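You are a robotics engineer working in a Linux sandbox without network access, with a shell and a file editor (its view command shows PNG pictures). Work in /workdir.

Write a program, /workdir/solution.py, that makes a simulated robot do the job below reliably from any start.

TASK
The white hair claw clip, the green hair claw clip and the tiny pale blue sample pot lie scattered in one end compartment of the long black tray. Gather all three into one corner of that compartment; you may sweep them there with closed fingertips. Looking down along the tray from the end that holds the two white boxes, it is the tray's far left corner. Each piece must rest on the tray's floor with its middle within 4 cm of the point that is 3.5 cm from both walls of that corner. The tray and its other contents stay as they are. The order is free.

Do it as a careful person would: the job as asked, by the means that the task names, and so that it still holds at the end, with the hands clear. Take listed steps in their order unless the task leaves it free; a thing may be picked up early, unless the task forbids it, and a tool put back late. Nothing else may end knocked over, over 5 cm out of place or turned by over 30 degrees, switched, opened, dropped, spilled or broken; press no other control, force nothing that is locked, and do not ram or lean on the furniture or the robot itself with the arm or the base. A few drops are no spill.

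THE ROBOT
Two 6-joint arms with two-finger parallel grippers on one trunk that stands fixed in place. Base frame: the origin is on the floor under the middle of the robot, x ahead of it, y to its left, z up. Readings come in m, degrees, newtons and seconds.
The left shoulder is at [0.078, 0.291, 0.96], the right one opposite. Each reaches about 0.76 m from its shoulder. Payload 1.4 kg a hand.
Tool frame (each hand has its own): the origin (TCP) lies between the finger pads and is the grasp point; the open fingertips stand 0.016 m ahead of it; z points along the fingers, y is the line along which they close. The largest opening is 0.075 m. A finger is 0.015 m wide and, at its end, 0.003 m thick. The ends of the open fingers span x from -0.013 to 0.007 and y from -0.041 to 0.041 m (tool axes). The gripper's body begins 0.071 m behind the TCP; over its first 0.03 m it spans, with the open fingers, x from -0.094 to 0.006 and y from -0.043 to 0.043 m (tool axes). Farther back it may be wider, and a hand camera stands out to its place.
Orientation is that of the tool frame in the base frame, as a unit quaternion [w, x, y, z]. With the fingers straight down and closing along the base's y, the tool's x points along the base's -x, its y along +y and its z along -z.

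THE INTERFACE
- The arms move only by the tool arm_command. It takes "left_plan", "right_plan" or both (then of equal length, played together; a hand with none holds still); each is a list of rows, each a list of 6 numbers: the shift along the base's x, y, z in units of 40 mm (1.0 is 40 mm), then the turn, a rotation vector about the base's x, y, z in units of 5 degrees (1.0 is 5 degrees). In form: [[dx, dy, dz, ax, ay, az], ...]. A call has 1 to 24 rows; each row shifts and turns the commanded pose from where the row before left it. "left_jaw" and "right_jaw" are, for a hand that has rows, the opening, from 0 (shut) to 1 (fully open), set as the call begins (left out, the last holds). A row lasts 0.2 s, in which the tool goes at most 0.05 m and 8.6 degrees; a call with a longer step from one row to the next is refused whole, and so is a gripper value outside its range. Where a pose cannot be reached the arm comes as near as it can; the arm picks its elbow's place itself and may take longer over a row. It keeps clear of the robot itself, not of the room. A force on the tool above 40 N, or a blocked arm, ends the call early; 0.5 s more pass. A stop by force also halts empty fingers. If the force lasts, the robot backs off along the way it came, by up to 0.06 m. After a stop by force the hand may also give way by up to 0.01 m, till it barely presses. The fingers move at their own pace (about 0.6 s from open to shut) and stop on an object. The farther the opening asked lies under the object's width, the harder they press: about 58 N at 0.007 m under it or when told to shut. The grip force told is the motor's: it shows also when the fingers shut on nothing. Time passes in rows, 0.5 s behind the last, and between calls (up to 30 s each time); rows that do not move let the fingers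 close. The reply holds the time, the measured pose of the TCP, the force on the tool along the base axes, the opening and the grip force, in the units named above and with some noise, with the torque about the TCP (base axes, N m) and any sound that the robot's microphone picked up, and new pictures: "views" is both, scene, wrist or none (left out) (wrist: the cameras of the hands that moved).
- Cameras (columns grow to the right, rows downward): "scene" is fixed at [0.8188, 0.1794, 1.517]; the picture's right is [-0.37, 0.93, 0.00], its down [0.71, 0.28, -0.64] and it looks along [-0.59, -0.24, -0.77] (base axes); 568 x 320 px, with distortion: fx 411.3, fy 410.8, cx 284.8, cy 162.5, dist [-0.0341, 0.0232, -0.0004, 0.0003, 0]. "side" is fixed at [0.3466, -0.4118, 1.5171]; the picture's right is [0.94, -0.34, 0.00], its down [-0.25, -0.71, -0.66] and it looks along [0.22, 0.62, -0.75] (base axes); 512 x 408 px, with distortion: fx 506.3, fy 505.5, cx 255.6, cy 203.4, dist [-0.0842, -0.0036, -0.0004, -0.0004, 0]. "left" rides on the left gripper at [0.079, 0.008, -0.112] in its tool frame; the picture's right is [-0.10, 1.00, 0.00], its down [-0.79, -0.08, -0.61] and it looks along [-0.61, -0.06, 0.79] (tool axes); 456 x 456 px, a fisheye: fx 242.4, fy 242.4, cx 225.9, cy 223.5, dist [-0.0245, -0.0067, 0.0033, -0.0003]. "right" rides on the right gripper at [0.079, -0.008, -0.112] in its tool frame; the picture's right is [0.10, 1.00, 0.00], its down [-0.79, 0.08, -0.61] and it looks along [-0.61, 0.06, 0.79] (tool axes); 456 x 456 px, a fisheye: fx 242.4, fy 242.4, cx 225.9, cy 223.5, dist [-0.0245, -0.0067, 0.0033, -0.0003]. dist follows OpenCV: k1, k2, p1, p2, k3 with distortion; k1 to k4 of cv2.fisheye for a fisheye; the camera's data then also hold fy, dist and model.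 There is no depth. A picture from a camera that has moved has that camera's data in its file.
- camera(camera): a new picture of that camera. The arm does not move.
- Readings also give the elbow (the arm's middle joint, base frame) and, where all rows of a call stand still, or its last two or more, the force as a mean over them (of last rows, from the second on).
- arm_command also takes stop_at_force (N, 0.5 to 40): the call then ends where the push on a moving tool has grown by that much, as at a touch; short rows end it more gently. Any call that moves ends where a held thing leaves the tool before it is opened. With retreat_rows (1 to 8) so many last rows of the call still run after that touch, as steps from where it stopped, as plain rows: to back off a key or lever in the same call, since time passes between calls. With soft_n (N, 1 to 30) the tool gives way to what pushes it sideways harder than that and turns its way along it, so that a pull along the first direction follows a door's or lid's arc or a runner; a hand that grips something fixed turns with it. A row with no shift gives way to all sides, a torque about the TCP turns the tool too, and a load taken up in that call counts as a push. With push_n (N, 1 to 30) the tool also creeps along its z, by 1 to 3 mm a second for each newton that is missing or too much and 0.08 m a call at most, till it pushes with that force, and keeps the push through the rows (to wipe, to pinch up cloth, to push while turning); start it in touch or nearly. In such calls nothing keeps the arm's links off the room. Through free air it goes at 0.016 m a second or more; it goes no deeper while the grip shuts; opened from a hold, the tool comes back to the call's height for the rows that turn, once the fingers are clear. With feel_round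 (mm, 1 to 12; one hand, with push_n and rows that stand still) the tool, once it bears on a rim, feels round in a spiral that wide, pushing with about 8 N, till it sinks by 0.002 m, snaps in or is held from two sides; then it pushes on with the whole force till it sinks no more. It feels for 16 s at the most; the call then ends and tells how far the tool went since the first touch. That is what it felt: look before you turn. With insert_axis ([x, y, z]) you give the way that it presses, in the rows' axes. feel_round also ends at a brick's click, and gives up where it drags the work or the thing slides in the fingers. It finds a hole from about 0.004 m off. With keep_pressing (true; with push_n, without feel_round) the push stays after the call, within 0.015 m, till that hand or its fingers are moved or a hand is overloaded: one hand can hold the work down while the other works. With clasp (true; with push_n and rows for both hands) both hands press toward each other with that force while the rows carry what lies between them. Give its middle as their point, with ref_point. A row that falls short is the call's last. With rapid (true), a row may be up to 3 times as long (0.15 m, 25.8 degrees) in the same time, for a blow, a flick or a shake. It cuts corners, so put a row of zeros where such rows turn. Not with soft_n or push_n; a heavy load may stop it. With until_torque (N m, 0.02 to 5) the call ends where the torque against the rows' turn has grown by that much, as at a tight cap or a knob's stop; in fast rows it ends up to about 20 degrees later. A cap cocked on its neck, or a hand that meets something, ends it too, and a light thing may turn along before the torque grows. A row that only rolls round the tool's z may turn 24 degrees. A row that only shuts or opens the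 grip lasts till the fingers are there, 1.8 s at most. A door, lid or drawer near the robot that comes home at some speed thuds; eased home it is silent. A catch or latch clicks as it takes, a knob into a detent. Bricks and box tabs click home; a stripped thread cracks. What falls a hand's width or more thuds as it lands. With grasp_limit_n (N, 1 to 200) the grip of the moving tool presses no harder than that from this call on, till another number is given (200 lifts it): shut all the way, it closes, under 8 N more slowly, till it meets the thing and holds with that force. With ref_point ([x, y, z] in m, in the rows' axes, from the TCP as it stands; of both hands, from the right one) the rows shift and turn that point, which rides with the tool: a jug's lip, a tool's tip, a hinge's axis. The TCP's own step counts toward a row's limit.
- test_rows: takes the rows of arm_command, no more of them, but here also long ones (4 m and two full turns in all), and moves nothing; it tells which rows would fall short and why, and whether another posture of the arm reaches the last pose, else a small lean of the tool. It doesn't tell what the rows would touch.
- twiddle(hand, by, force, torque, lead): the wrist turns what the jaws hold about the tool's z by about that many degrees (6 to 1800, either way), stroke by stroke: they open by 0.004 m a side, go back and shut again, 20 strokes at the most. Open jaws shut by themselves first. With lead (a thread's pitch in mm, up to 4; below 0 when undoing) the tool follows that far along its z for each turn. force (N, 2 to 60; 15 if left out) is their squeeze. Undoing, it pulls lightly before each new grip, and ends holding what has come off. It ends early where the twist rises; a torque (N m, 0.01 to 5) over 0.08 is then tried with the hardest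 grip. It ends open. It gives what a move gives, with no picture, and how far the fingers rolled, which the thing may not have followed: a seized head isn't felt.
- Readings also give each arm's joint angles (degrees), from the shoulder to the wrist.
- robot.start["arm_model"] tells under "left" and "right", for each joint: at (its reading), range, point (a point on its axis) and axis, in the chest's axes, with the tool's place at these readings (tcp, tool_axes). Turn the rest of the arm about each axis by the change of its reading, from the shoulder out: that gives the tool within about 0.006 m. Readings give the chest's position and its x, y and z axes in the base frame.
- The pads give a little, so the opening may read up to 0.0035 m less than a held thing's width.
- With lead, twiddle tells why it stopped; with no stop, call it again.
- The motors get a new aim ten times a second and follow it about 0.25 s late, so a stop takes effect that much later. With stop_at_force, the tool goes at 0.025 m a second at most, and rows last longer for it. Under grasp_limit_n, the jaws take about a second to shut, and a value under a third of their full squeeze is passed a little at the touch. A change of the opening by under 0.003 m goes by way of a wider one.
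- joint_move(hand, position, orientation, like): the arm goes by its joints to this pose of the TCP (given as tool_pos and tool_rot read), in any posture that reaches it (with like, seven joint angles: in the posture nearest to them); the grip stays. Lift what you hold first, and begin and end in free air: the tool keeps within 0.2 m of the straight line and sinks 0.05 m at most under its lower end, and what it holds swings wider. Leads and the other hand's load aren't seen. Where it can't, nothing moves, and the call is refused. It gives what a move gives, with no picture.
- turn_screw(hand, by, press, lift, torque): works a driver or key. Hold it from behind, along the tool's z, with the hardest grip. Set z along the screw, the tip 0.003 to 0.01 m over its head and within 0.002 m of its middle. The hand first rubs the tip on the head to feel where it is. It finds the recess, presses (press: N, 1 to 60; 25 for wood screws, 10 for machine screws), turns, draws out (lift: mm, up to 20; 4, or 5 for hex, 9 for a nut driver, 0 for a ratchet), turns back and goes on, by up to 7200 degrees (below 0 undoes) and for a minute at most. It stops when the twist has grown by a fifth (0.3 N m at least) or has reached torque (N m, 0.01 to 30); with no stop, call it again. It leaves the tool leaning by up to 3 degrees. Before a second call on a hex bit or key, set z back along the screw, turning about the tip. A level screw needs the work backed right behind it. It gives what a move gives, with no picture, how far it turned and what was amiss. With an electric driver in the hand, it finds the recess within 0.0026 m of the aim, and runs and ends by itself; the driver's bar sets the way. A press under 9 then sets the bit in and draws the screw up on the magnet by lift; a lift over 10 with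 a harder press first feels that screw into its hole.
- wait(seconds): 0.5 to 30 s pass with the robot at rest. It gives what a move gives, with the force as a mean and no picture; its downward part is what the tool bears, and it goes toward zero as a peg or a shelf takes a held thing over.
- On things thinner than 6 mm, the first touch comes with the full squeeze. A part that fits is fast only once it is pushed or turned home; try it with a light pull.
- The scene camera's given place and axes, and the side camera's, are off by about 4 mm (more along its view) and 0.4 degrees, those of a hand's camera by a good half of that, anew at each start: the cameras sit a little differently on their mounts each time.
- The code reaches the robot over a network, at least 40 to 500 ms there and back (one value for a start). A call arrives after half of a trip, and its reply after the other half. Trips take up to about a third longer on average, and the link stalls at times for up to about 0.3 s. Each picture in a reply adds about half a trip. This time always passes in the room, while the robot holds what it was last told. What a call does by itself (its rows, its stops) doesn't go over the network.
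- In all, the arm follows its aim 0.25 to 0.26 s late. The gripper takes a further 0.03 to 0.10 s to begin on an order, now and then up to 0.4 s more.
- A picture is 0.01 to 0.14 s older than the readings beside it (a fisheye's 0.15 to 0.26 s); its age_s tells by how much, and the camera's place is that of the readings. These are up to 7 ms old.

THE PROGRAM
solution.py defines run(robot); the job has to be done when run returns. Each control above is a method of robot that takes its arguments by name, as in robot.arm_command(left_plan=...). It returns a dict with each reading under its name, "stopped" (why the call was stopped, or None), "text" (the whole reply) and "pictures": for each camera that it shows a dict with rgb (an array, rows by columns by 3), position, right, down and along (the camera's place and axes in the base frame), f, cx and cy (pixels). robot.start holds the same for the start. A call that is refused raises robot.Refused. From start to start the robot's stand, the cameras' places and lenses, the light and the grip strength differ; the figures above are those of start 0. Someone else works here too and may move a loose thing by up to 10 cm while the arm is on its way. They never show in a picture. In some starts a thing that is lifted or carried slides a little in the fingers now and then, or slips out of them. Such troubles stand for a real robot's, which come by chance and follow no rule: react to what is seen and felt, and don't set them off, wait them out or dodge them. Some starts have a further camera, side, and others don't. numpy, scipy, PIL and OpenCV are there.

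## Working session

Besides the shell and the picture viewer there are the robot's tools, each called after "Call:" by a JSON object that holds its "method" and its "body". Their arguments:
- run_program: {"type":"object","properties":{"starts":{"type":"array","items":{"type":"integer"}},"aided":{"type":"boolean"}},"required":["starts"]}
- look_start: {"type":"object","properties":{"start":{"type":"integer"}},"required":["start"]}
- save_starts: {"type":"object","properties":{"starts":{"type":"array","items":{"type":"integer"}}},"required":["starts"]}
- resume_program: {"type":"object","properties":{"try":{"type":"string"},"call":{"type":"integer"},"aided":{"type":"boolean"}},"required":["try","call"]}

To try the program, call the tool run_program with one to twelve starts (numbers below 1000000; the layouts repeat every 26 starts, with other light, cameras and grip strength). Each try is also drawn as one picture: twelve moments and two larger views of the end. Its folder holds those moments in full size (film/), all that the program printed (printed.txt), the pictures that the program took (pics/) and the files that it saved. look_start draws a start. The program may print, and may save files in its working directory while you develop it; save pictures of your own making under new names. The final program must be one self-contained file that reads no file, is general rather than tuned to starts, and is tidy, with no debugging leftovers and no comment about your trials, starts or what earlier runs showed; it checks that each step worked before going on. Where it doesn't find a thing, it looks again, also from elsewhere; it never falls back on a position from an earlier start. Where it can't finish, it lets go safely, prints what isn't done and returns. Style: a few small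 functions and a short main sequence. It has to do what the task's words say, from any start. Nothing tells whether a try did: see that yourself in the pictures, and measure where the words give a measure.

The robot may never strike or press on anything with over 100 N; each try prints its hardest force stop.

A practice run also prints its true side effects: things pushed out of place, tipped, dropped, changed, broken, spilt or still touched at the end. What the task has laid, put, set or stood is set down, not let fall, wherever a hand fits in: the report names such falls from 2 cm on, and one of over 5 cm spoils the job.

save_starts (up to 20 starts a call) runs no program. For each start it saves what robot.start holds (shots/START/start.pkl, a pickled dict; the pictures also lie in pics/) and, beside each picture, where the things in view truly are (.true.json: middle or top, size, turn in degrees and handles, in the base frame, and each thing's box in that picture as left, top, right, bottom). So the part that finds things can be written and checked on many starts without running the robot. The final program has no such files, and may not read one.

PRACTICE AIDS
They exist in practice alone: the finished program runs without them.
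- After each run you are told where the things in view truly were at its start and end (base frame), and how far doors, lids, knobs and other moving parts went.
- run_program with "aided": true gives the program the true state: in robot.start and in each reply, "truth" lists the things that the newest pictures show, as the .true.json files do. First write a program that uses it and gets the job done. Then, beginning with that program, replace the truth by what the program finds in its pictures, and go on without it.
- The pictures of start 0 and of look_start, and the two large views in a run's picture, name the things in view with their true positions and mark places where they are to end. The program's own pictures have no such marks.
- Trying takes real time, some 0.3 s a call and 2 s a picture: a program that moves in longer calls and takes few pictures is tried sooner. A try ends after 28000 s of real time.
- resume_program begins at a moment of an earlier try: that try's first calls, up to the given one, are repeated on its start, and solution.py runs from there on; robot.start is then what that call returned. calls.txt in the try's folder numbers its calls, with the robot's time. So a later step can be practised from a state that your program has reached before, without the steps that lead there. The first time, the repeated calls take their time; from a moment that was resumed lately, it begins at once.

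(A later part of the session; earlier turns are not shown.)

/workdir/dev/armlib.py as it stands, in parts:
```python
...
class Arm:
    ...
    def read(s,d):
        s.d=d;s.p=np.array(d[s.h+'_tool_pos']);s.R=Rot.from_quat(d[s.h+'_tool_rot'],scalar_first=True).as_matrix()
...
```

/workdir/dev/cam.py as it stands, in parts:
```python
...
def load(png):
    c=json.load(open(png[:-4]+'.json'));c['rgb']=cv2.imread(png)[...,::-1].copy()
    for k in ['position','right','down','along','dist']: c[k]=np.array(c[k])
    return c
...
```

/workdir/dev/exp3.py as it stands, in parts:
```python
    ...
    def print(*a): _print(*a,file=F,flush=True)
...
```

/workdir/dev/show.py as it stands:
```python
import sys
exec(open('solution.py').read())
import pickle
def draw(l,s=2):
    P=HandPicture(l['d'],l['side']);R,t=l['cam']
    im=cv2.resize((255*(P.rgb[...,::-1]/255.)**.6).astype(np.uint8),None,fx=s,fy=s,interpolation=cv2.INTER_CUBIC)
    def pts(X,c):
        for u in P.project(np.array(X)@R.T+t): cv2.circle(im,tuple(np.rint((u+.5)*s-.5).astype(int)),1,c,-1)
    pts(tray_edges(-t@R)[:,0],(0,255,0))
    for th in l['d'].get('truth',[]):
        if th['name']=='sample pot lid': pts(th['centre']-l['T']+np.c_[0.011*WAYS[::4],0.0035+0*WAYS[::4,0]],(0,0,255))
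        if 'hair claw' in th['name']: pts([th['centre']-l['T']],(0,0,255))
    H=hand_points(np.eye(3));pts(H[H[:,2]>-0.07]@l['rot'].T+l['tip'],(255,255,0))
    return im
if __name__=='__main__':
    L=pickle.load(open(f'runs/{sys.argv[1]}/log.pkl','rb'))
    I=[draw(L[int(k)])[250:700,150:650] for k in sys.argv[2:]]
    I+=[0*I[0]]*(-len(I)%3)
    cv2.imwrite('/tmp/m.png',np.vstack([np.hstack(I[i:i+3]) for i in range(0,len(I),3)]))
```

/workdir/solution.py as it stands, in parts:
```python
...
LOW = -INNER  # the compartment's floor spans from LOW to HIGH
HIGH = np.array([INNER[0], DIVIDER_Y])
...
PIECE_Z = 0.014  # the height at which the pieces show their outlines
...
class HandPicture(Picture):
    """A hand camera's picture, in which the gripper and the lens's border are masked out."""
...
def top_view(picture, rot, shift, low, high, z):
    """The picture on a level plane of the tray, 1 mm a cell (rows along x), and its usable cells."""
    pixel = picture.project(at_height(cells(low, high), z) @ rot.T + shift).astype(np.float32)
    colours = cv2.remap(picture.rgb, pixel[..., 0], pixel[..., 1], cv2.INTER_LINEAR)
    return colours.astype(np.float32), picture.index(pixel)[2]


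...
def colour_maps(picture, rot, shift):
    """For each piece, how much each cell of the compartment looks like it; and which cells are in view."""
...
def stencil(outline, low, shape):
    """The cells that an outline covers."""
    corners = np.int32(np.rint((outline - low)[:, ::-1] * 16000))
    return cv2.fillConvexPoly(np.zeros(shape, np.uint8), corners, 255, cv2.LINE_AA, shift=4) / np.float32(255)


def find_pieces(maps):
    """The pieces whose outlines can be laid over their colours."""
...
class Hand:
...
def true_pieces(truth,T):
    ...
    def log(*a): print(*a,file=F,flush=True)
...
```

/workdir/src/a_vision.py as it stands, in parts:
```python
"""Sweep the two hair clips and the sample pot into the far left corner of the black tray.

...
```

```bash
cd /workdir; cut -c1-200 runs/008_start8/trace.txt; for s in 9 10 11 12 13 14 15; do echo == $s; grep -E "^(SEEN|STROKE|MOVED|TRAY)" runs/008_start$s/trace.txt | sed "s/[a-z]* clip//g; s/sample pot//; s/'',//g" | cut -c1-170; done
```

```text
TRAY (array([495.3, 152.9, 794.3]), np.float64(-0.028002398460950213))
0 t16 [  7.6 -68.5  92.9] miss [-11.1  -6.2  -2.4] err [-9.3 -4.9 -1.7] sh 0.78 F [-6.1, 2.2, -1.4] P[0,-89,11]/-90/0 W[-47,-99,12]/-90/0 G[-41,-145,13]/-90/0 T[0,0,23]/-90/0
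1 t21 [ 33.1 -69.1  96.3] miss [-2.1 -0.6  0.9] err [-10.4  -5.5  -0.1] sh 0.77 F [-9.4, 3.7, -1.6] P[0,-89,11]/-90/0 W[-47,-99,12]/-90/0 G[-41,-145,13]/-90/0 T[0,0,23]/-90/0
SEEN [('white clip', [-43, -102], 85), ('green clip', [-36, -144], 69), ('sample pot', [0, -89], 60)]
STROKE [ -42.9 -101.5] way 15 tilt [-2.6  1.   3.8] [ 0.  -1.   2.5] flip 1 room 5.5 land 0.4 risk 29 -> [  6.6 -88.2] 18.0
2 t35 [ -60.7 -104.1   77.6] miss [ 3.1  2.5 -4.1] err [-6.9 -5.2 -6.7] sh 0.84 F [2.5, -0.8, 0.7] P[0,-89,11]/-90/0 W[-47,-99,12]/-90/0 G[-41,-145,13]/-90/0 T[0,0,23]/-90/0
3 t38 [ -60.7 -104.1   42.6] miss [ 1.9 -0.8  5.4] err [-6.3 -5.7 -6.4] sh 0.80 F [2.8, -0.4, 0.6] P[0,-89,11]/-90/0 W[-47,-99,12]/-90/0 G[-41,-145,13]/-90/0 T[0,0,23]/-90/0
4 t41 [ -60.7 -104.1   31.6] miss [ 0.7  0.3 -0.1] err [-6.2 -5.6 -5.9] sh 0.70 F [-0.5, -0.1, 0.6] P[0,-89,11]/-90/0 W[-47,-99,12]/-90/0 G[-41,-145,13]/-90/0 T[0,0,23]/-90/0
5 t43 [ -60.7 -104.1   23.6] miss [ 1.1 -0.1 -0.3] err [-6.2 -5.7 -6.3] sh 0.68 F [-0.2, 0.7, 0.7] P[0,-89,11]/-90/0 W[-47,-99,12]/-90/0 G[-41,-145,13]/-90/0 T[0,0,23]/-90/0
6 t45 [ -57.9 -103.3   16.1] miss [-1.8 -0.5 -1.2] err [-7.7 -7.1 -6.4] sh 0.69 F [0.0, -0.6, 1.7] P[0,-89,11]/-90/0 W[-47,-99,12]/-90/0 G[-41,-145,13]/-90/0 T[0,0,23]/-90/0
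7 t47 [ -55.1 -102.6    8.6] miss [ 0.5 -0.6 -0.3] err [-7.3 -7.3 -6.9] sh 0.68 F [-4.1, 1.7, 0.7] P[0,-89,11]/-90/0 W[-45,-99,12]/-91/0 G[-41,-145,13]/-90/0 T[0,0,23]/-90/0
8 t50 [-42.8 -99.2   8.2] miss [1.3 0.9 0.3] err [-5.5 -6.5 -6. ] sh 0.72 F [5.1, -2.5, 0.0] P[0,-89,11]/-90/0 W[-34,-98,12]/-87/0 G[-41,-145,13]/-90/0 T[0,0,23]/-90/0
9 t52 [-30.5 -95.7   7.9] miss [-4.1  0.1  1.1] err [-6.8 -6.7 -5. ] sh 0.70 F [0.2, 0.6, -1.3] P[0,-89,11]/-90/0 W[-27,-97,12]/-81/0 G[-41,-145,13]/-90/0 T[0,0,23]/-90/0
10 t55 [-18.3 -92.4   7.9] miss [-3.6 -1.7  0.2] err [-9.3 -8.4 -4.1] sh 0.79 F [-5.9, 2.8, -0.5] P[10,-88,11]/-88/0 W[-13,-97,12]/-78/0 G[-41,-145,13]/-90/0 T[0,0,23]/-90/0
11 t58 [ -6.  -89.1   7.9] miss [-1.9 -0.2 -1.1] err [-9.2 -8.5 -4.4] sh 0.86 F [-5.7, 2.3, 1.4] P[24,-85,11]/-91/0 W[1,-93,12]/-78/0 G[-41,-145,13]/-90/0 T[0,0,23]/-90/0
12 t60 [-10.8 -90.1  21. ] miss [-0.5  4.1 -3.3] err [-8.3 -5.8 -5.1] sh 0.83 F [2.0, 0.2, -0.8] P[25,-85,11]/-91/0 W[1,-93,12]/-78/0 G[-41,-145,13]/-90/0 T[0,0,23]/-90/0
13 t63 [-10.8 -90.1  75. ] miss [ 0.3  0.2 -2.5] err [-9.3 -5.5 -5.6] sh 0.87 F [2.1, -1.0, -2.0] P[25,-85,11]/-91/0 W[1,-93,12]/-78/0 G[-41,-145,13]/-90/0 T[0,0,23]/-90/0
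14 t67 [ -14.4 -173.5   95.2] miss [-0.4 -4.5  5.3] err [-12.6  -8.6  -2.4] sh 0.82 F [5.9, -4.4, 0.9] P[25,-85,11]/-91/0 W[1,-93,12]/-78/0 G[-41,-145,13]/-90/0 T[0,0,23]/-90/0
SEEN [('white clip', [4, -92], 55), ('green clip', [-35, -144], 68), ('sample pot', [25, -85], 55)]
STROKE [ -34.9 -143.5] way -5 tilt [0.  0.  2.5] [ 0. -3.  0.] flip -1 room 7.1 land -4.9 risk 3 -> [  44.  -150.4] 9.4
15 t83 [ -55.2 -145.1   77.4] miss [4.1 2.  2.3] err [-8.8 -6.5 -0.6] sh 0.82 F [4.5, -2.1, 0.8] P[25,-85,11]/-91/0 W[1,-93,12]/-78/0 G[-41,-145,13]/-90/0 T[0,0,23]/-90/0
16 t87 [ -55.2 -145.1   42.4] miss [2.9 1.5 2.1] err [-7.2 -4.2  0.7] sh 0.97 F [-0.5, -0.4, 1.7] P[25,-85,11]/-91/0 W[1,-93,12]/-78/0 G[-41,-145,13]/-90/0 T[0,0,23]/-90/0
17 t89 [ -55.2 -145.1   31.4] miss [0.4 1.5 1.5] err [-7.3 -3.8  2.5] sh 1.00 F [-1.2, -0.2, 1.0] P[25,-85,11]/-91/0 W[1,-93,12]/-78/0 G[-41,-145,13]/-90/0 T[0,0,23]/-90/0
18 t92 [ -55.2 -145.1   23.4] miss [ 0.3 -0.1  1.9] err [-8.  -3.8  4. ] sh 1.00 F [-0.6, 1.0, 2.0] P[25,-85,11]/-91/0 W[1,-93,12]/-78/0 G[-41,-145,13]/-90/0 T[0,0,23]/-90/0
19 t94 [ -54.1 -145.2   15.9] miss [-0.5 -0.6  0.1] err [-8.5 -3.8  4.4] sh 1.00 F [-2.0, 0.8, 2.0] P[25,-85,11]/-91/0 W[1,-93,12]/-78/0 G[-41,-145,13]/-90/0 T[0,0,23]/-90/0
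20 t96 [ -53.  -145.3    8.4] miss [-1.6 -0.5  4.1] err [-9.2 -4.5  4.2] sh 1.00 F [0.5, -0.4, 4.8] P[25,-85,11]/-91/0 W[1,-93,12]/-78/0 G[-41,-145,13]/-90/0 T[0,0,23]/-90/0
21 t98 [ -40.9 -146.3    7.7] miss [ 0.5  0.6 -3.6] err [-8.1 -4.2  1.4] sh 0.94 F [1.7, -0.7, -0.6] P[25,-85,11]/-91/0 W[1,-93,12]/-77/0 G[-32,-146,13]/-97/0 T[0,0,23]/-90/0
22 t101 [ -28.6 -147.2    6.9] miss [-1.4 -0.2 -1.4] err [-9.  -5.3  1.6] sh 0.97 F [2.5, -0.1, -1.7] P[25,-85,11]/-91/0 W[1,-93,12]/-77/0 G[-22,-148,13]/-95/0 T[0,0,23]/-90/0
23 t103 [ -16.5 -148.1    6.6] miss [ 0.5 -0.9  0.6] err [-8.8 -5.7  2.1] sh 0.97 F [-3.2, 4.1, 0.4] P[25,-85,11]/-91/0 W[1,-93,12]/-77/0 G[-8,-150,13]/-95/0 T[0,0,23]/-90/0
24 t106 [  -4.6 -149.2    6.6] miss [-3.1 -2.6 -0.8] err [-10.4  -7.4   1.8] sh 0.95 F [-6.2, 1.3, 0.1] P[25,-85,11]/-91/0 W[1,-93,12]/-77/0 G[0,-151,13]/-95/0 T[0,0,23]/-90/0
25 t108 [   7.4 -150.2    6.6] miss [ 0.3  0.9 -1.2] err [-9.6 -6.3  1.1] sh 0.95 F [1.3, -1.5, 0.2] P[25,-85,11]/-91/0 W[1,-93,12]/-77/0 G[15,-151,13]/-96/0 T[0,0,23]/-90/0
26 t110 [  19.4 -151.3    6.6] miss [-1.1  0.1  0.2] err [-10.3  -6.    0.6] sh 0.90 F [4.0, -1.5, -0.5] P[25,-85,11]/-91/0 W[1,-93,12]/-77/0 G[26,-153,13]/-95/0 T[0,0,23]/-90/0
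27 t113 [  31.4 -152.3    6.6] miss [-0.4 -0.1  0. ] err [-10.7  -5.8   0.9] sh 0.93 F [-6.6, 3.1, -0.2] P[25,-85,11]/-91/0 W[1,-93,12]/-77/0 G[38,-154,13]/-95/0 T[0,0,23]/-90/0
28 t116 [  28.  -152.1   21. ] miss [ 1.3  0.4 -1.6] err [-10.1  -4.1   0.1] sh 0.91 F [-0.5, -1.0, -1.5] P[25,-85,11]/-91/0 W[1,-93,12]/-77/0 G[39,-154,13]/-95/0 T[0,0,23]/-90/0
29 t118 [  28.  -152.1   75. ] miss [-1.5  1.2 -3. ] err [-11.6  -4.3  -0.5] sh 0.96 F [0.4, 0.0, -1.7] P[25,-85,11]/-91/0 W[1,-93,12]/-77/0 G[39,-154,13]/-95/0 T[0,0,23]/-90/0
30 t121 [ 33.1 -69.1  96.3] miss [2.4 0.  0.1] err [-10.2  -4.9  -0.9] sh 0.76 F [4.6, -3.0, -0.2] P[25,-85,11]/-91/0 W[1,-93,12]/-77/0 G[39,-154,13]/-95/0 T[0,0,23]/-90/0
SEEN [('white clip', [5, -93], 54), ('green clip', [45, -154], 19), ('sample pot', [25, -85], 55)]
STROKE [  5.1 -93.5] way -70 tilt [-2.6  1.  -3.8] [ 0.  -2.  -3.8] flip -1 room 5.7 land -2.8 risk 22 -> [  19.2 -132.3] 12.9
31 t131 [ -5.6 -69.9  77.6] miss [ 1.6 -1.5  4.1] err [-9.7 -6.2 -4.3] sh 0.88 F [-3.0, 2.4, -1.2] P[25,-85,11]/-91/0 W[1,-93,12]/-77/0 G[39,-154,13]/-95/0 T[0,0,23]/-90/0
MOVED
32 t137 [ 33.1 -69.1  96.3] miss [-1.7  0.7 -3.4] err [-10.9  -4.6  -1.5] sh 0.76 F [0.2, -0.2, 0.0] P[25,-85,11]/-91/0 W[1,-93,12]/-77/0 G[39,-154,13]/-95/0 T[0,0,23]/-90/0
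33 t148 [ -14.4 -173.5   95.2] miss [-0.8 -4.8  2.8] err [-12.9  -9.1  -2.4] sh 0.88 F [4.7, -5.8, 1.8] P[25,-85,11]/-91/0 W[1,-93,12]/-77/0 G[39,-154,13]/-95/0 T[0,0,23]/-90/0
SEEN [('green clip', [44, -154], 18), ('sample pot', [25, -85], 55), ('white clip', [5, -93], 54)]
STROKE [  5.1 -93.5] way -70 tilt [-2.6  1.  -3.8] [ 0. -2. -5.] flip -1 room 6.3 land -3.1 risk 33 -> [  19.7 -133.7] 11.0
34 t161 [ -5.7 -69.7  77.6] miss [ 1.8  0.3 -2.9] err [-11.   -8.3  -5.3] sh 0.83 F [0.8, -0.9, 0.4] P[25,-85,11]/-91/0 W[1,-93,12]/-77/0 G[39,-154,13]/-95/0 T[0,0,23]/-90/0
MOVED
35 t167 [ 33.1 -69.1  96.3] miss [-1.   4.1 -6.1] err [-10.9  -4.9  -1.6] sh 0.77 F [0.1, -0.5, -0.6] P[25,-85,11]/-91/0 W[1,-93,12]/-77/0 G[39,-154,13]/-95/0 T[0,0,23]/-90/0
SEEN [('white clip', [5, -93], 54), ('green clip', [45, -154], 19), ('sample pot', [25, -85], 55)]
STROKE [  5.1 -93.5] way -70 tilt [-2.6  1.  -3.8] [ 0. -2. -5.] flip -1 room 6.3 land -3.1 risk 33 -> [  20.8 -136.6] 11.6
36 t177 [ -5.7 -69.7  77.6] miss [ 3.1 -1.2  1.2] err [-9.7 -6.1 -4.7] sh 0.90 F [2.0, -0.7, 0.5] P[25,-85,11]/-91/0 W[1,-93,12]/-77/0 G[39,-154,13]/-95/0 T[0,0,23]/-90/0
MOVED
37 t183 [ 33.1 -69.1  96.3] miss [-1.2  1.5 -6.7] err [-10.8  -5.2  -1.5] sh 0.76 F [2.6, -1.9, 1.1] P[25,-85,11]/-91/0 W[1,-93,12]/-77/0 G[39,-154,13]/-95/0 T[0,0,23]/-90/0
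38 t194 [ -14.4 -173.5   95.2] miss [-1.7 -2.4  3. ] err [-12.5  -8.3  -2.3] sh 0.83 F [6.3, -4.5, 0.2] P[25,-85,11]/-91/0 W[1,-93,12]/-77/0 G[39,-154,13]/-95/0 T[0,0,23]/-90/0
SEEN [('green clip', [44, -154], 18), ('sample pot', [25, -85], 55), ('white clip', [5, -93], 54)]
STROKE [ 25.1 -85.5] way -80 tilt [ 0.  1. -5.] [ 0. -2. -5.] flip -1 room 4.0 land -0.7 risk 43 -> [  31.7 -123.2] 6.9
39 t206 [ 20.2 -68.3  78.3] miss [ 1.9 -2.  -3.2] err [-12.3  -8.   -4.1] sh 0.92 F [-5.0, 2.0, -1.3] P[25,-85,11]/-91/0 W[1,-93,12]/-77/0 G[39,-154,13]/-95/0 T[0,0,23]/-90/0
MOVED
40 t212 [ 33.1 -69.1  96.3] miss [1.2 2.6 4.4] err [-11.2  -4.7  -1.3] sh 0.77 F [-0.6, 0.0, -0.8] P[25,-85,11]/-91/0 W[1,-93,12]/-77/0 G[39,-154,13]/-95/0 T[0,0,23]/-90/0
41 t223 [ -14.4 -173.5   95.2] miss [-1.2 -2.7  1.6] err [-12.2  -8.5  -1.5] sh 0.84 F [-7.7, 5.8, -2.3] P[25,-85,11]/-91/0 W[1,-93,12]/-77/0 G[39,-154,13]/-95/0 T[0,0,23]/-90/0
SEEN [('green clip', [45, -154], 19), ('sample pot', [25, -85], 55), ('white clip', [5, -93], 54)]
STROKE [  5.1 -93.5] way -70 tilt [-2.6  1.  -3.8] [ 0. -2. -5.] flip -1 room 6.3 land -3.1 risk 33 -> [  20.8 -136.6] 6.5
42 t235 [ -5.7 -69.7  77.6] miss [ 0.7 -0.5 -3.9] err [-11.2  -8.3  -5.3] sh 0.82 F [1.1, -0.4, 1.5] P[25,-85,11]/-91/0 W[1,-93,12]/-77/0 G[39,-154,13]/-95/0 T[0,0,23]/-90/0
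MOVED
43 t241 [ 33.1 -69.1  96.3] miss [-1.   3.3 -9.4] err [-10.7  -4.8  -1.8] sh 0.76 F [1.8, -1.2, -2.2] P[25,-85,11]/-91/0 W[1,-93,12]/-77/0 G[39,-154,13]/-95/0 T[0,0,23]/-90/0
44 t252 [ -14.4 -173.5   95.2] miss [-1.4 -1.7  2.8] err [-12.3  -8.1  -2. ] sh 0.84 F [0.6, -0.6, -0.4] P[25,-85,11]/-91/0 W[1,-93,12]/-77/0 G[39,-154,13]/-95/0 T[0,0,23]/-90/0
SEEN [('green clip', [45, -154], 19), ('sample pot', [25, -85], 55), ('white clip', [4, -92], 55)]
STROKE [  4.1 -92.5] way -65 tilt [-2.6  1.  -3.8] [ 0. -2. -5.] flip -1 room 5.5 land -2.9 risk 33 -> [  22.3 -131.6] 5.7
45 t265 [ -8.5 -70.2  77.6] miss [ 0.7  0.7 -2.5] err [-11.1  -8.4  -5.8] sh 0.83 F [-2.8, 2.5, -1.1] P[25,-85,11]/-91/0 W[1,-93,12]/-77/0 G[39,-154,13]/-95/0 T[0,0,23]/-90/0
MOVED
46 t271 [ 33.1 -69.1  96.3] miss [-1.8  4.  -6.2] err [-11.2  -4.7  -2.2] sh 0.76 F [1.5, -1.7, -1.1] P[25,-85,11]/-91/0 W[1,-93,12]/-77/0 G[39,-154,13]/-95/0 T[0,0,23]/-90/0
47 t282 [ -14.4 -173.5   95.2] miss [ 0.  -3.7  3.7] err [-12.3  -8.2  -1.8] sh 0.82 F [-1.6, 1.9, -0.8] P[25,-85,11]/-91/0 W[1,-93,12]/-77/0 G[39,-154,13]/-95/0 T[0,0,23]/-90/0
SEEN [('green clip', [45, -154], 19), ('sample pot', [25, -85], 55), ('white clip', [4, -92], 55)]
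STROKE [  4.1 -92.5] way -65 tilt [-2.6  1.  -3.8] [ 0. -2. -5.] flip -1 room 5.5 land -2.9 risk 33 -> [  21.3 -129.4] 5.3
48 t295 [ -8.5 -70.2  77.6] miss [ 0.8 -0.2 -2.9] err [-11.2  -8.6  -5.4] sh 0.83 F [-2.2, 1.3, -0.2] P[25,-85,11]/-91/0 W[1,-93,12]/-77/0 G[39,-154,13]/-95/0 T[0,0,23]/-90/0
MOVED
49 t300 [ 33.1 -69.1  96.3] miss [-1.8  3.9 -5.9] err [-11.   -3.7  -2.2] sh 0.76 F [9.7, -3.7, 0.8] P[25,-85,11]/-91/0 W[1,-93,12]/-77/0 G[39,-154,13]/-95/0 T[0,0,23]/-90/0
50 t311 [ -14.4 -173.5   95.2] miss [-0.7 -4.8  4.9] err [-12.7  -8.1  -2.3] sh 0.83 F [9.8, -6.7, 1.4] P[25,-85,11]/-91/0 W[1,-93,12]/-77/0 G[39,-154,13]/-95/0 T[0,0,23]/-90/0
SEEN [('green clip', [44, -154], 18), ('sample pot', [25, -85], 55), ('white clip', [4, -92], 55)]
STROKE [  4.1 -92.5] way -65 tilt [-2.6  1.  -3.8] [ 0. -2. -5.] flip -1 room 5.5 land -2.9 risk 33 -> [  20.6 -127.9] 5.0
51 t323 [ -8.5 -70.2  77.6] miss [ 2.3 -1.6 -0.2] err [-10.8  -8.2  -5.6] sh 0.81 F [6.0, -2.8, 1.3] P[25,-85,11]/-91/0 W[1,-93,12]/-77/0 G[39,-154,13]/-95/0 T[0,0,23]/-90/0
MOVED
52 t328 [ 33.1 -69.1  96.3] miss [-1.5  4.1 -7.3] err [-11.   -4.6  -1.8] sh 0.77 F [1.6, -1.8, -0.3] P[25,-85,11]/-91/0 W[1,-93,12]/-77/0 G[39,-154,13]/-95/0 T[0,0,23]/-90/0
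SEEN [('white clip', [4, -92], 55), ('green clip', [45, -154], 19), ('sample pot', [25, -85], 55)]
STROKE [  4.1 -92.5] way -70 tilt [-2.6  1.  -3.8] [ 0.  -2.  -3.8] flip -1 room 5.2 land -1.7 risk 23 -> [  19.9 -135.9] 4.1
53 t338 [ -6.4 -69.4  77.6] miss [ 2.7 -2.7  4.3] err [-9.8 -6.1 -4.7] sh 0.90 F [0.3, 0.2, 0.2] P[25,-85,11]/-91/0 W[1,-93,12]/-77/0 G[39,-154,13]/-95/0 T[0,0,23]/-90/0
MOVED
54 t344 [ 33.1 -69.1  96.3] miss [-0.4  1.   1.1] err [-11.4  -4.9  -1.7] sh 0.76 F [5.4, -2.5, 1.7] P[25,-85,11]/-91/0 W[1,-93,12]/-77/0 G[39,-154,13]/-95/0 T[0,0,23]/-90/0
55 t355 [ -14.4 -173.5   95.2] miss [ 0.5 -3.3  2.4] err [-12.2  -8.2  -1.7] sh 0.84 F [4.4, -2.2, 0.8] P[25,-85,11]/-91/0 W[1,-93,12]/-77/0 G[39,-154,13]/-95/0 T[0,0,23]/-90/0
SEEN [('green clip', [44, -154], 18), ('sample pot', [25, -85], 55), ('white clip', [4, -92], 55)]
STROKE [  4.1 -92.5] way -65 tilt [-2.6  1.  -3.8] [ 0. -2. -5.] flip -1 room 5.5 land -2.9 risk 33 -> [  20.6 -127.9] 4.3
56 t367 [ -8.5 -70.2  77.6] miss [-0.  -0.5 -7.6] err [-11.3  -8.6  -6.1] sh 0.82 F [-3.4, 1.9, -0.7] P[25,-85,11]/-91/0 W[1,-93,12]/-77/0 G[39,-154,13]/-95/0 T[0,0,23]/-90/0
MOVED
57 t373 [ 33.1 -69.1  96.3] miss [ 1.4  2.3 13.4] err [-12.   -4.7  -1.3] sh 0.77 F [2.5, -1.8, 1.4] P[25,-85,11]/-91/0 W[1,-93,12]/-77/0 G[39,-154,13]/-95/0 T[0,0,23]/-90/0
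SEEN [('white clip', [4, -92], 55), ('green clip', [45, -154], 19), ('sample pot', [25, -85], 55)]
== 9
TRAY (array([501.2,  49.6, 797.8]), np.float64(0.07025782925375468))
SEEN [( [-42, -99], 85), ( [-36, -144], 69), ( [0, -89], 60)]
STROKE [ -35.9 -143.5] way 5 tilt [ 0.   1.  -1.2] [ 0. -2.  0.] flip -1 room 7.0 land -5.0 risk 2 -> [  46.5 -136.3] 19.1
SEEN [( [-42, -100], 84), ( [43, -134], 11), ( [0, -90], 59)]
STROKE [  0.1 -90.5] way -75 tilt [ 0.   2.  -1.2] [ 0.   0.  -1.2] flip -1 room 5.9 land -2.9 risk 6 -> [  15.7 -148.8] 8.9
SEEN [( [-42, -99], 85), ( [43, -134], 11), ( [17, -146], 17)]
STROKE [-41.9 -99.5] way -40 tilt [ 2.6  3.  -2.5] [ 0.   2.  -2.5] flip -1 room 2.0 land 3.3 risk 31 -> [  11.6 -144.4] 19.6
SEEN [( [7, -142], 26), ( [44, -133], 13), ( [26, -152], 15)]
== 10
TRAY (array([552.5,  50.2, 802.2]), np.float64(-0.01783498121563451))
SEEN [( [-42, -100], 84), ( [-36, -144], 69), ( [0, -89], 60)]
STROKE [ -41.9 -100.5] way 5 tilt [ 0.   0.  -3.8] [ 0. -2.  0.] flip -1 room 4.2 land 0.6 risk 24 -> [-24.8 -99. ] 5.5
SEEN [( [-27, -97], 73), ( [-37, -144], 70), ( [0, -89], 60)]
STROKE [ -36.9 -144.5] way -5 tilt [ 0.   0.  -1.2] [ 0.  -3.  -1.2] flip -1 room 4.8 land -0.2 risk 6 -> [  43.2 -151.5] 9.8
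SEEN [( [-27, -97], 73), ( [42, -148], 12), ( [0, -89], 60)]
STROKE [-26.9 -97.5] way -40 tilt [ 2.6 -1.  -2.5] [ 0.  -1.  -3.8] flip -1 room 5.3 land 4.2 risk 20 -> [  19. -136.] 9.0
SEEN [( [19, -126], 19), ( [43, -148], 13), ( [12, -90], 53)]
STROKE [  43.1 -147.5] way 40 tilt [ 0.  -1.   2.5] [ 0.  -2.   1.2] flip -1 room 5.1 land -0.3 risk 5 -> [  46.9 -144.3] 13.6
SEEN [( [19, -126], 19), ( [45, -146], 14), ( [12, -90], 53)]
STROKE [ 12.1 -90.5] way -85 tilt [ 0.   3.  -3.8] [ 0.   0.  -3.8] flip -1 room 6.5 land -6.5 risk 21 -> [  14.9 -122.8] 9.0
SEEN [( [22, -144], 12), ( [46, -146], 15), ( [14, -118], 29)]
STROKE [  14.1 -117.5] way 20 tilt [ 0. -2.  0.] [ 0. -3.  0.] flip 1 room 6.9 land -6.9 risk 1 -> [  24.3 -113.8] 6.8
SEEN [( [22, -142], 11), ( [46, -146], 15), ( [24, -114], 27)]
== 11
TRAY (array([500.2, 100.8, 802. ]), np.float64(-0.30131704615252836))
SEEN [( [-42, -99], 85), ( [-36, -144], 69), ( [0, -89], 60)]
STROKE [  0.1 -89.5] way -110 tilt [ 2.6  3.  -2.5] [ 0.   1.  -1.2] flip -1 room 5.6 land -5.6 risk 12 -> [ -16.9 -136.3] 9.5
SEEN [( [-42, -99], 85), ( [-37, -144], 70), ( [-15, -137], 48)]
STROKE [ -14.9 -137.5] way -100 tilt [ 0.   0.  -2.5] [ 0.   1.  -1.2] flip -1 room 6.5 land -6.5 risk 6 -> [ -15.8 -142.5] 10.3
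SEEN [( [-42, -99], 85), ( [-37, -144], 70), ( [-16, -139], 49)]
STROKE [ -15.9 -139.5] way -90 tilt [ 0.   0.  -2.5] [ 0.   1.  -1.2] flip -1 room 6.5 land -6.5 risk 6 -> [ -15.9 -144.4] 10.9
SEEN [( [-42, -99], 85), ( [-38, -146], 71), ( [-16, -144], 49)]
STROKE [-41.9 -99.5] way -65 tilt [ 0.   3.  -1.2] [ 0.   1.  -1.2] flip -1 room 5.9 land 4.2 risk 13 -> [ -33.4 -117.7] 14.7
SEEN [( [-40, -104], 81), ( [-38, -144], 71), ( [-16, -144], 49)]
STROKE [ -37.9 -144.5] way -10 tilt [ 2.6  1.  -2.5] [ 0.  -2.  -1.2] flip -1 room 7.7 land -6.5 risk 11 -> [  20.  -154.7] 14.2
SEEN [( [-40, -104], 81), ( [19, -154], 20), ( [41, -150], 14)]
STROKE [ -39.9 -104.5] way -10 tilt [ 2.6  1.  -2.5] [ 0.  -1.  -3.8] flip -1 room 5.0 land -3.5 risk 19 -> [  36.5 -118. ] 7.2
SEEN [( [33, -112], 27), ( [19, -154], 20), ( [41, -150], 14)]
== 12
TRAY (array([501.2, 149.8, 797.2]), np.float64(-0.018332904072393248))
SEEN [( [-41, -99], 84), ( [-36, -144], 69), ( [0, -89], 60)]
STROKE [  0.1 -89.5] way -45 tilt [ 0.   0.  -1.2] [ 0. -2.  0.] flip 1 room 6.1 land -1.4 risk 2 -> [  50.3 -139.7] 9.8
SEEN [( [-41, -99], 84), ( [-35, -144], 68), ( [51, -136], 18)]
STROKE [-40.9 -99.5] way -15 tilt [2.6 2.  2.5] [ 0.  -2.   2.5] flip 1 room 4.8 land -4.3 risk 12 -> [  30.2 -118.6] 10.9
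SEEN [( [25, -120], 21), ( [-36, -144], 69), ( [51, -136], 18)]
STROKE [ -35.9 -143.5] way -10 tilt [0.  0.  1.2] [ 0. -2.  0.] flip -1 room 6.5 land -3.3 risk 1 -> [  28.6 -154.9] 15.1
SEEN [( [24, -122], 20), ( [27, -157], 19), ( [50, -136], 17)]
== 13
TRAY (array([500.7,  47.2, 802.7]), np.float64(0.1486276648248964))
SEEN [( [-42, -99], 85), ( [-36, -144], 69), ( [0, -89], 60)]
STROKE [ -35.9 -143.5] way 0 tilt [0. 1. 0.] [ 0. -2.  0.] flip -1 room 7.2 land -6.6 risk 1 -> [  47.3 -143.5] 7.6
SEEN [( [-42, -100], 84), ( [45, -142], 13), ( [0, -90], 59)]
STROKE [  0.1 -90.5] way -75 tilt [ 0.   2.  -2.5] [ 0.   0.  -1.2] flip -1 room 6.2 land -5.4 risk 7 -> [  15.7 -148.8] 13.5
SEEN [( [-42, -99], 85), ( [45, -144], 13), ( [18, -148], 17)]
STROKE [-41.9 -99.5] way -15 tilt [ 2.6  2.  -2.5] [ 0.   0.  -3.8] flip -1 room 4.4 land -3.6 risk 22 -> [  27.7 -118.1] 13.3
SEEN [( [26, -113], 27), ( [45, -142], 13), ( [18, -148], 17)]
== 14
TRAY (array([546. ,  48.4, 795.4]), np.float64(-0.22965073056983706))
SEEN [( [-42, -100], 84), ( [-36, -144], 69), ( [0, -89], 60)]
STROKE [ -41.9 -100.5] way 5 tilt [ 0.  1. -5.] [ 0. -2.  0.] flip -1 room 5.9 land -2.7 risk 23 -> [-29.2 -99.4] 18.3
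SEEN [( [-27, -94], 75), ( [-37, -144], 70), ( [0, -89], 60)]
STROKE [ -36.9 -144.5] way -5 tilt [ 0.   1.  -2.5] [ 0.  -3.  -1.2] flip -1 room 6.2 land -3.7 risk 5 -> [  38.  -151.1] 10.8
SEEN [( [-27, -94], 75), ( [37, -146], 8), ( [0, -90], 59)]
STROKE [-26.9 -94.5] way -40 tilt [ 0.   0.  -2.5] [ 0.  -1.  -3.8] flip -1 room 6.3 land 4.7 risk 18 -> [  19.1 -133.1] 11.9
SEEN [( [17, -126], 20), ( [38, -146], 9), ( [18, -92], 49)]
STROKE [ 18.1 -92.5] way -95 tilt [ 0.   3.  -3.8] [ 0.   3.  -2.5] flip -1 room 5.5 land -5.5 risk 20 -> [  15.4 -123.9] 18.3
SEEN [( [17, -148], 18), ( [38, -148], 10), ( [14, -122], 26)]
== 15
TRAY (array([500.4, 101. , 801. ]), np.float64(-0.17430332088602085))
SEEN [( [-41, -99], 84), ( [-36, -144], 69), ( [0, -89], 60)]
STROKE [  0.1 -89.5] way -110 tilt [ 2.6  2.  -3.8] [ 0.   1.  -1.2] flip -1 room 5.3 land -2.8 risk 13 -> [ -16.4 -134.9] 10.6
SEEN [( [-42, -99], 85), ( [-36, -144], 69), ( [-13, -135], 46)]
STROKE [-41.9 -99.5] way -75 tilt [ 0.   3.  -1.2] [ 0.   0.  -1.2] flip -1 room 8.0 land -2.6 risk 7 -> [ -37.4 -116.2] 7.7
SEEN [( [-37, -114], 74), ( [-36, -146], 69), ( [-13, -135], 46)]
STROKE [ -35.9 -146.5] way -5 tilt [ 0.   0.  -1.2] [ 0.  -3.  -1.2] flip -1 room 5.3 land -1.2 risk 5 -> [  23.1 -151.7] 14.4
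SEEN [( [-37, -115], 74), ( [21, -146], 14), ( [38, -130], 10)]
STROKE [  21.1 -146.5] way -20 tilt [ 0. -3.  0.] [ 0.  -3.  -1.2] flip -1 room 7.2 land -7.2 risk 3 -> [  29.4 -149.5] 13.9
SEEN [( [-37, -115], 74), ( [27, -146], 9), ( [44, -130], 15)]
STROKE [ -36.9 -115.5] way 5 tilt [ 0.   0.  -1.2] [ 0. -3.  0.] flip 1 room 6.3 land -3.2 risk 2 -> [  26. -110.] 8.6
SEEN [( [24, -107], 33), ( [26, -146], 10), ( [44, -130], 15)]
STROKE [  24.1 -107.5] way -50 tilt [ 0.  -2.  -3.8] [ 0.  -3.  -3.8] flip -1 room 6.8 land -6.8 risk 18 -> [  32.2 -117.1] 8.1
SEEN [( [29, -111], 28), ( [27, -146], 9), ( [46, -132], 15)]
STROKE [  29.1 -111.5] way -125 tilt [0. 3. 0.] [ 0.   1.  -1.2] flip 1 room 7.5 land -7.5 risk 7 -> [  25.8 -116.2] 6.5
SEEN [( [25, -118], 23), ( [25, -150], 13), ( [45, -132], 14)]
```

```bash
cd /workdir && sed -i 's/H=hand_points(np.eye(3));/H=hand_points(np.eye(3))+FACE;/' dev/show.py && python dev/show.py 008_start8 5 30 31 32 33 39
```

```text
(no output)
```

View /tmp/m.png

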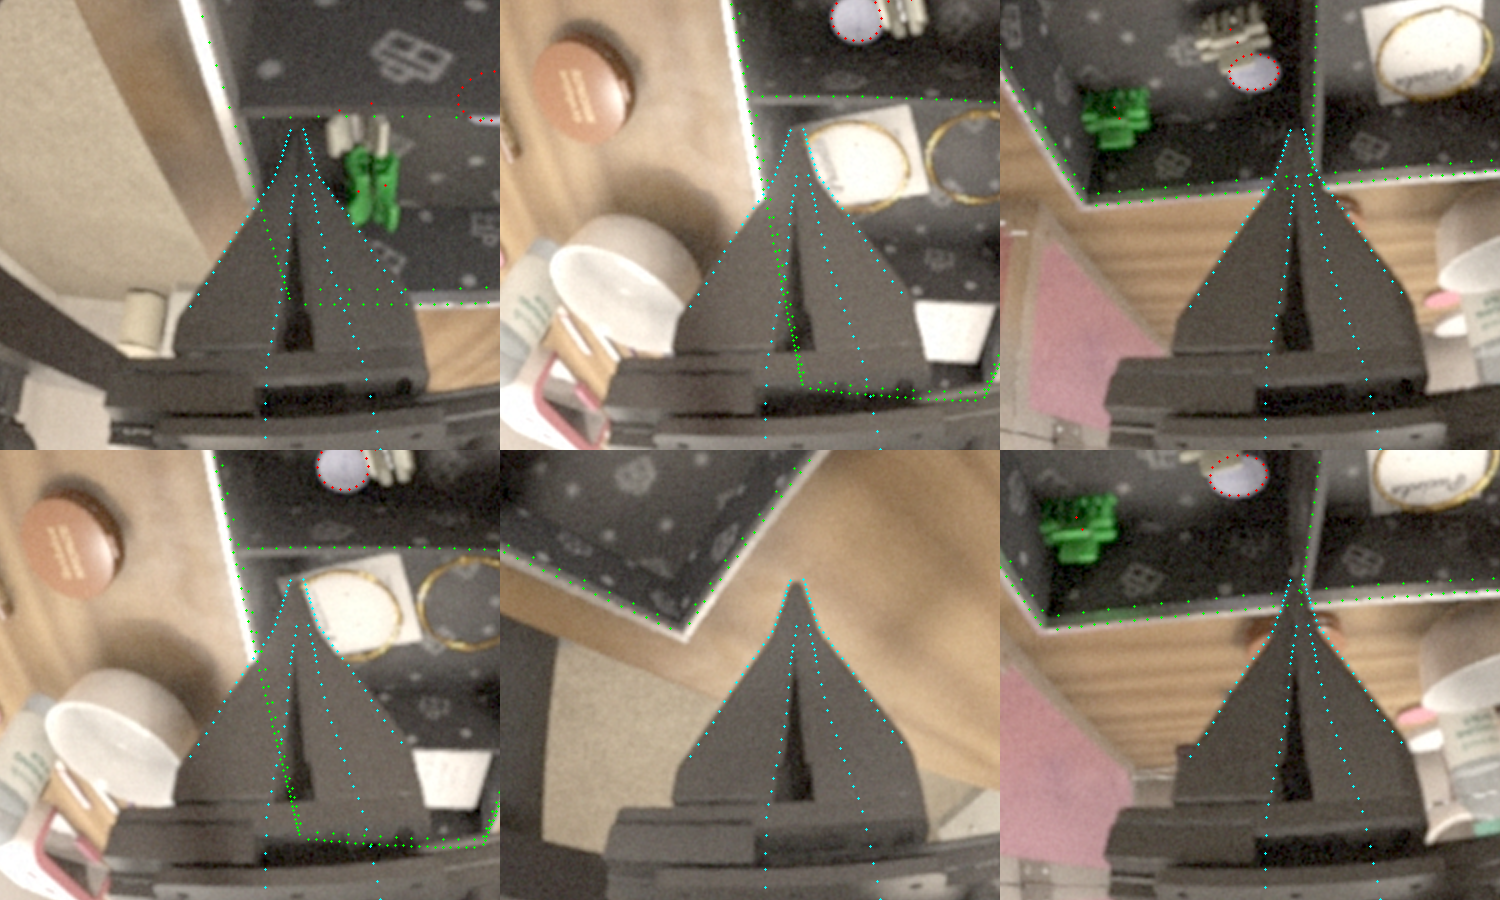

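```bash
cd /workdir && cat dev/collect.py dev/t15.py; cat > dev/maps.py <<'E'
import sys
exec(open('solution.py').read())
L=pickle.load(open(f'runs/{sys.argv[1]}/log.pkl','rb'));I=[]
for k in sys.argv[2:]:
    l=L[int(k)];P=HandPicture(l['d'],l['side'])
    maps,seen=colour_maps(P,*l['cam']);c,_=top_view(P,*l['cam'],LOW,HIGH,PIECE_Z)
    m=np.dstack(list(maps.values()))*215+40*seen[...,None]
    I.append(np.vstack([255*(c/255)**.7,m]))
    print(k,[(p.name,(p.middle*1000).round().tolist()) for p in find_pieces(maps)])
    for p in true_pieces(l['d'].get('truth',[]),l['T']):
        s=stencil(p.outline,LOW,seen.shape);lin=np.median(c[seen],0)
        print('  ',p.name,round(float((s*maps[p.name]).sum()/s.sum()),2),round(float((s*seen).sum()/s.sum()),2),c[s>.9].mean(0),lin)
cv2.imwrite('/tmp/m.png',cv2.resize(np.hstack(I)[...,::-1].astype(np.uint8),None,fx=2.5,fy=2.5))
E
python dev/maps.py 008_start8 1 30 31 32 39
```

```text
import pickle,glob
V=[]
for f in sorted(glob.glob('runs/*/log.pkl')):
    if int(f[5:8])<6: continue
    for k,l in enumerate(pickle.load(open(f,'rb'))):
        if l['tag'] in('view','hover'): l['id']=f'{f[5:-8]}:{k}';V.append(l)
pickle.dump(V,open('dev/views.pkl','wb'));print(len(V))
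exec(open('solution.py').read())
V=pickle.load(open('dev/views.pkl','rb'))
for tag in('view','hover'):
  E={}
  for l in V:
    if l['tag']!=tag: continue
    P=HandPicture(l['d'],l['side']);maps,seen=colour_maps(P,*l['cam']);F=find_pieces(maps)
    T=[t for t in l['d']['truth'] if t['name']=='lift-out tray'];T=np.r_[T[0]['centre'][:2],.803] if T else l['T']
    for p in true_pieces(l['d']['truth'],T):
        i=[p.name in n for n in SHAPES].index(True);st=stencil(p.outline,LOW,seen.shape);vis=(st*seen).sum()/st.sum();cov=(st*maps[i]).sum()/max((st*seen).sum(),1)
        f=[f for f in F if p.name in f.name]
        ang=0
        if f and i<2: ang=(np.degrees(np.arctan2(*(f[0].outline[1]-f[0].outline[2]))-np.arctan2(*(p.outline[2]-p.outline[0])))+90)%180-90
        false=cv2.blur(maps[i]*(cv2.dilate(st,np.ones((15,15)))==0),(23,23)).max()
        E.setdefault(p.name,[]).append(np.r_[(f[0].middle-p.middle)*1000 if f else [np.nan]*2,ang,vis*100,cov*100 if vis>0.4 else np.nan,false*100])
  for n,e in E.items(): e=np.array(e);print(tag,n,len(e),'missed',np.isnan(e[:,0]).sum(),np.nanmin(e,0),np.nanmean(e,0),np.nanmax(e,0))
1 [('white clip', [-43.0, -102.0]), ('green clip', [-36.0, -144.0]), ('sample pot', [0.0, -89.0])]
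   green clip 0.73 1.0 [31.8 68.1 25.7] [31. 32. 25.]
   white clip 0.43 1.0 [87.7 80.3 64.9] [31. 32. 25.]
   sample pot 1.0 1.0 [172.4 166.5 178.5] [31. 32. 25.]
30 [('white clip', [5.0, -93.0]), ('green clip', [45.0, -154.0]), ('sample pot', [25.0, -85.0])]
   green clip 0.75 1.0 [32.9 78.6 27.4] [31. 30. 24.]
   white clip 0.39 1.0 [130.6 121.9 101.7] [31. 30. 24.]
   sample pot 1.0 1.0 [153.8 148.3 156.9] [31. 30. 24.]
31 [('green clip', [52.0, -154.0]), ('sample pot', [28.0, -84.0])]
   green clip 0.61 1.0 [20.  60.7 17. ] [32. 33. 26.]
   white clip 0.11 1.0 [89.7 82.1 65.6] [32. 33. 26.]
   sample pot 0.82 1.0 [124.8 119.1 122. ] [32. 33. 26.]
32 [('green clip', [45.0, -154.0]), ('sample pot', [25.0, -85.0])]
   green clip 0.79 1.0 [29.9 76.1 25.2] [29. 28. 23.]
   white clip 0.36 1.0 [123.  114.7  95.2] [29. 28. 23.]
   sample pot 1.0 1.0 [145.7 139.9 148.1] [29. 28. 23.]
39 [('green clip', [52.0, -154.0]), ('sample pot', [28.0, -84.0])]
   green clip 0.64 1.0 [22.3 65.4 18.9] [29. 30. 24.]
   white clip 0.12 1.0 [89.5 81.9 65.5] [29. 30. 24.]
   sample pot 0.83 1.0 [126.9 120.9 123.5] [29. 30. 24.]
```

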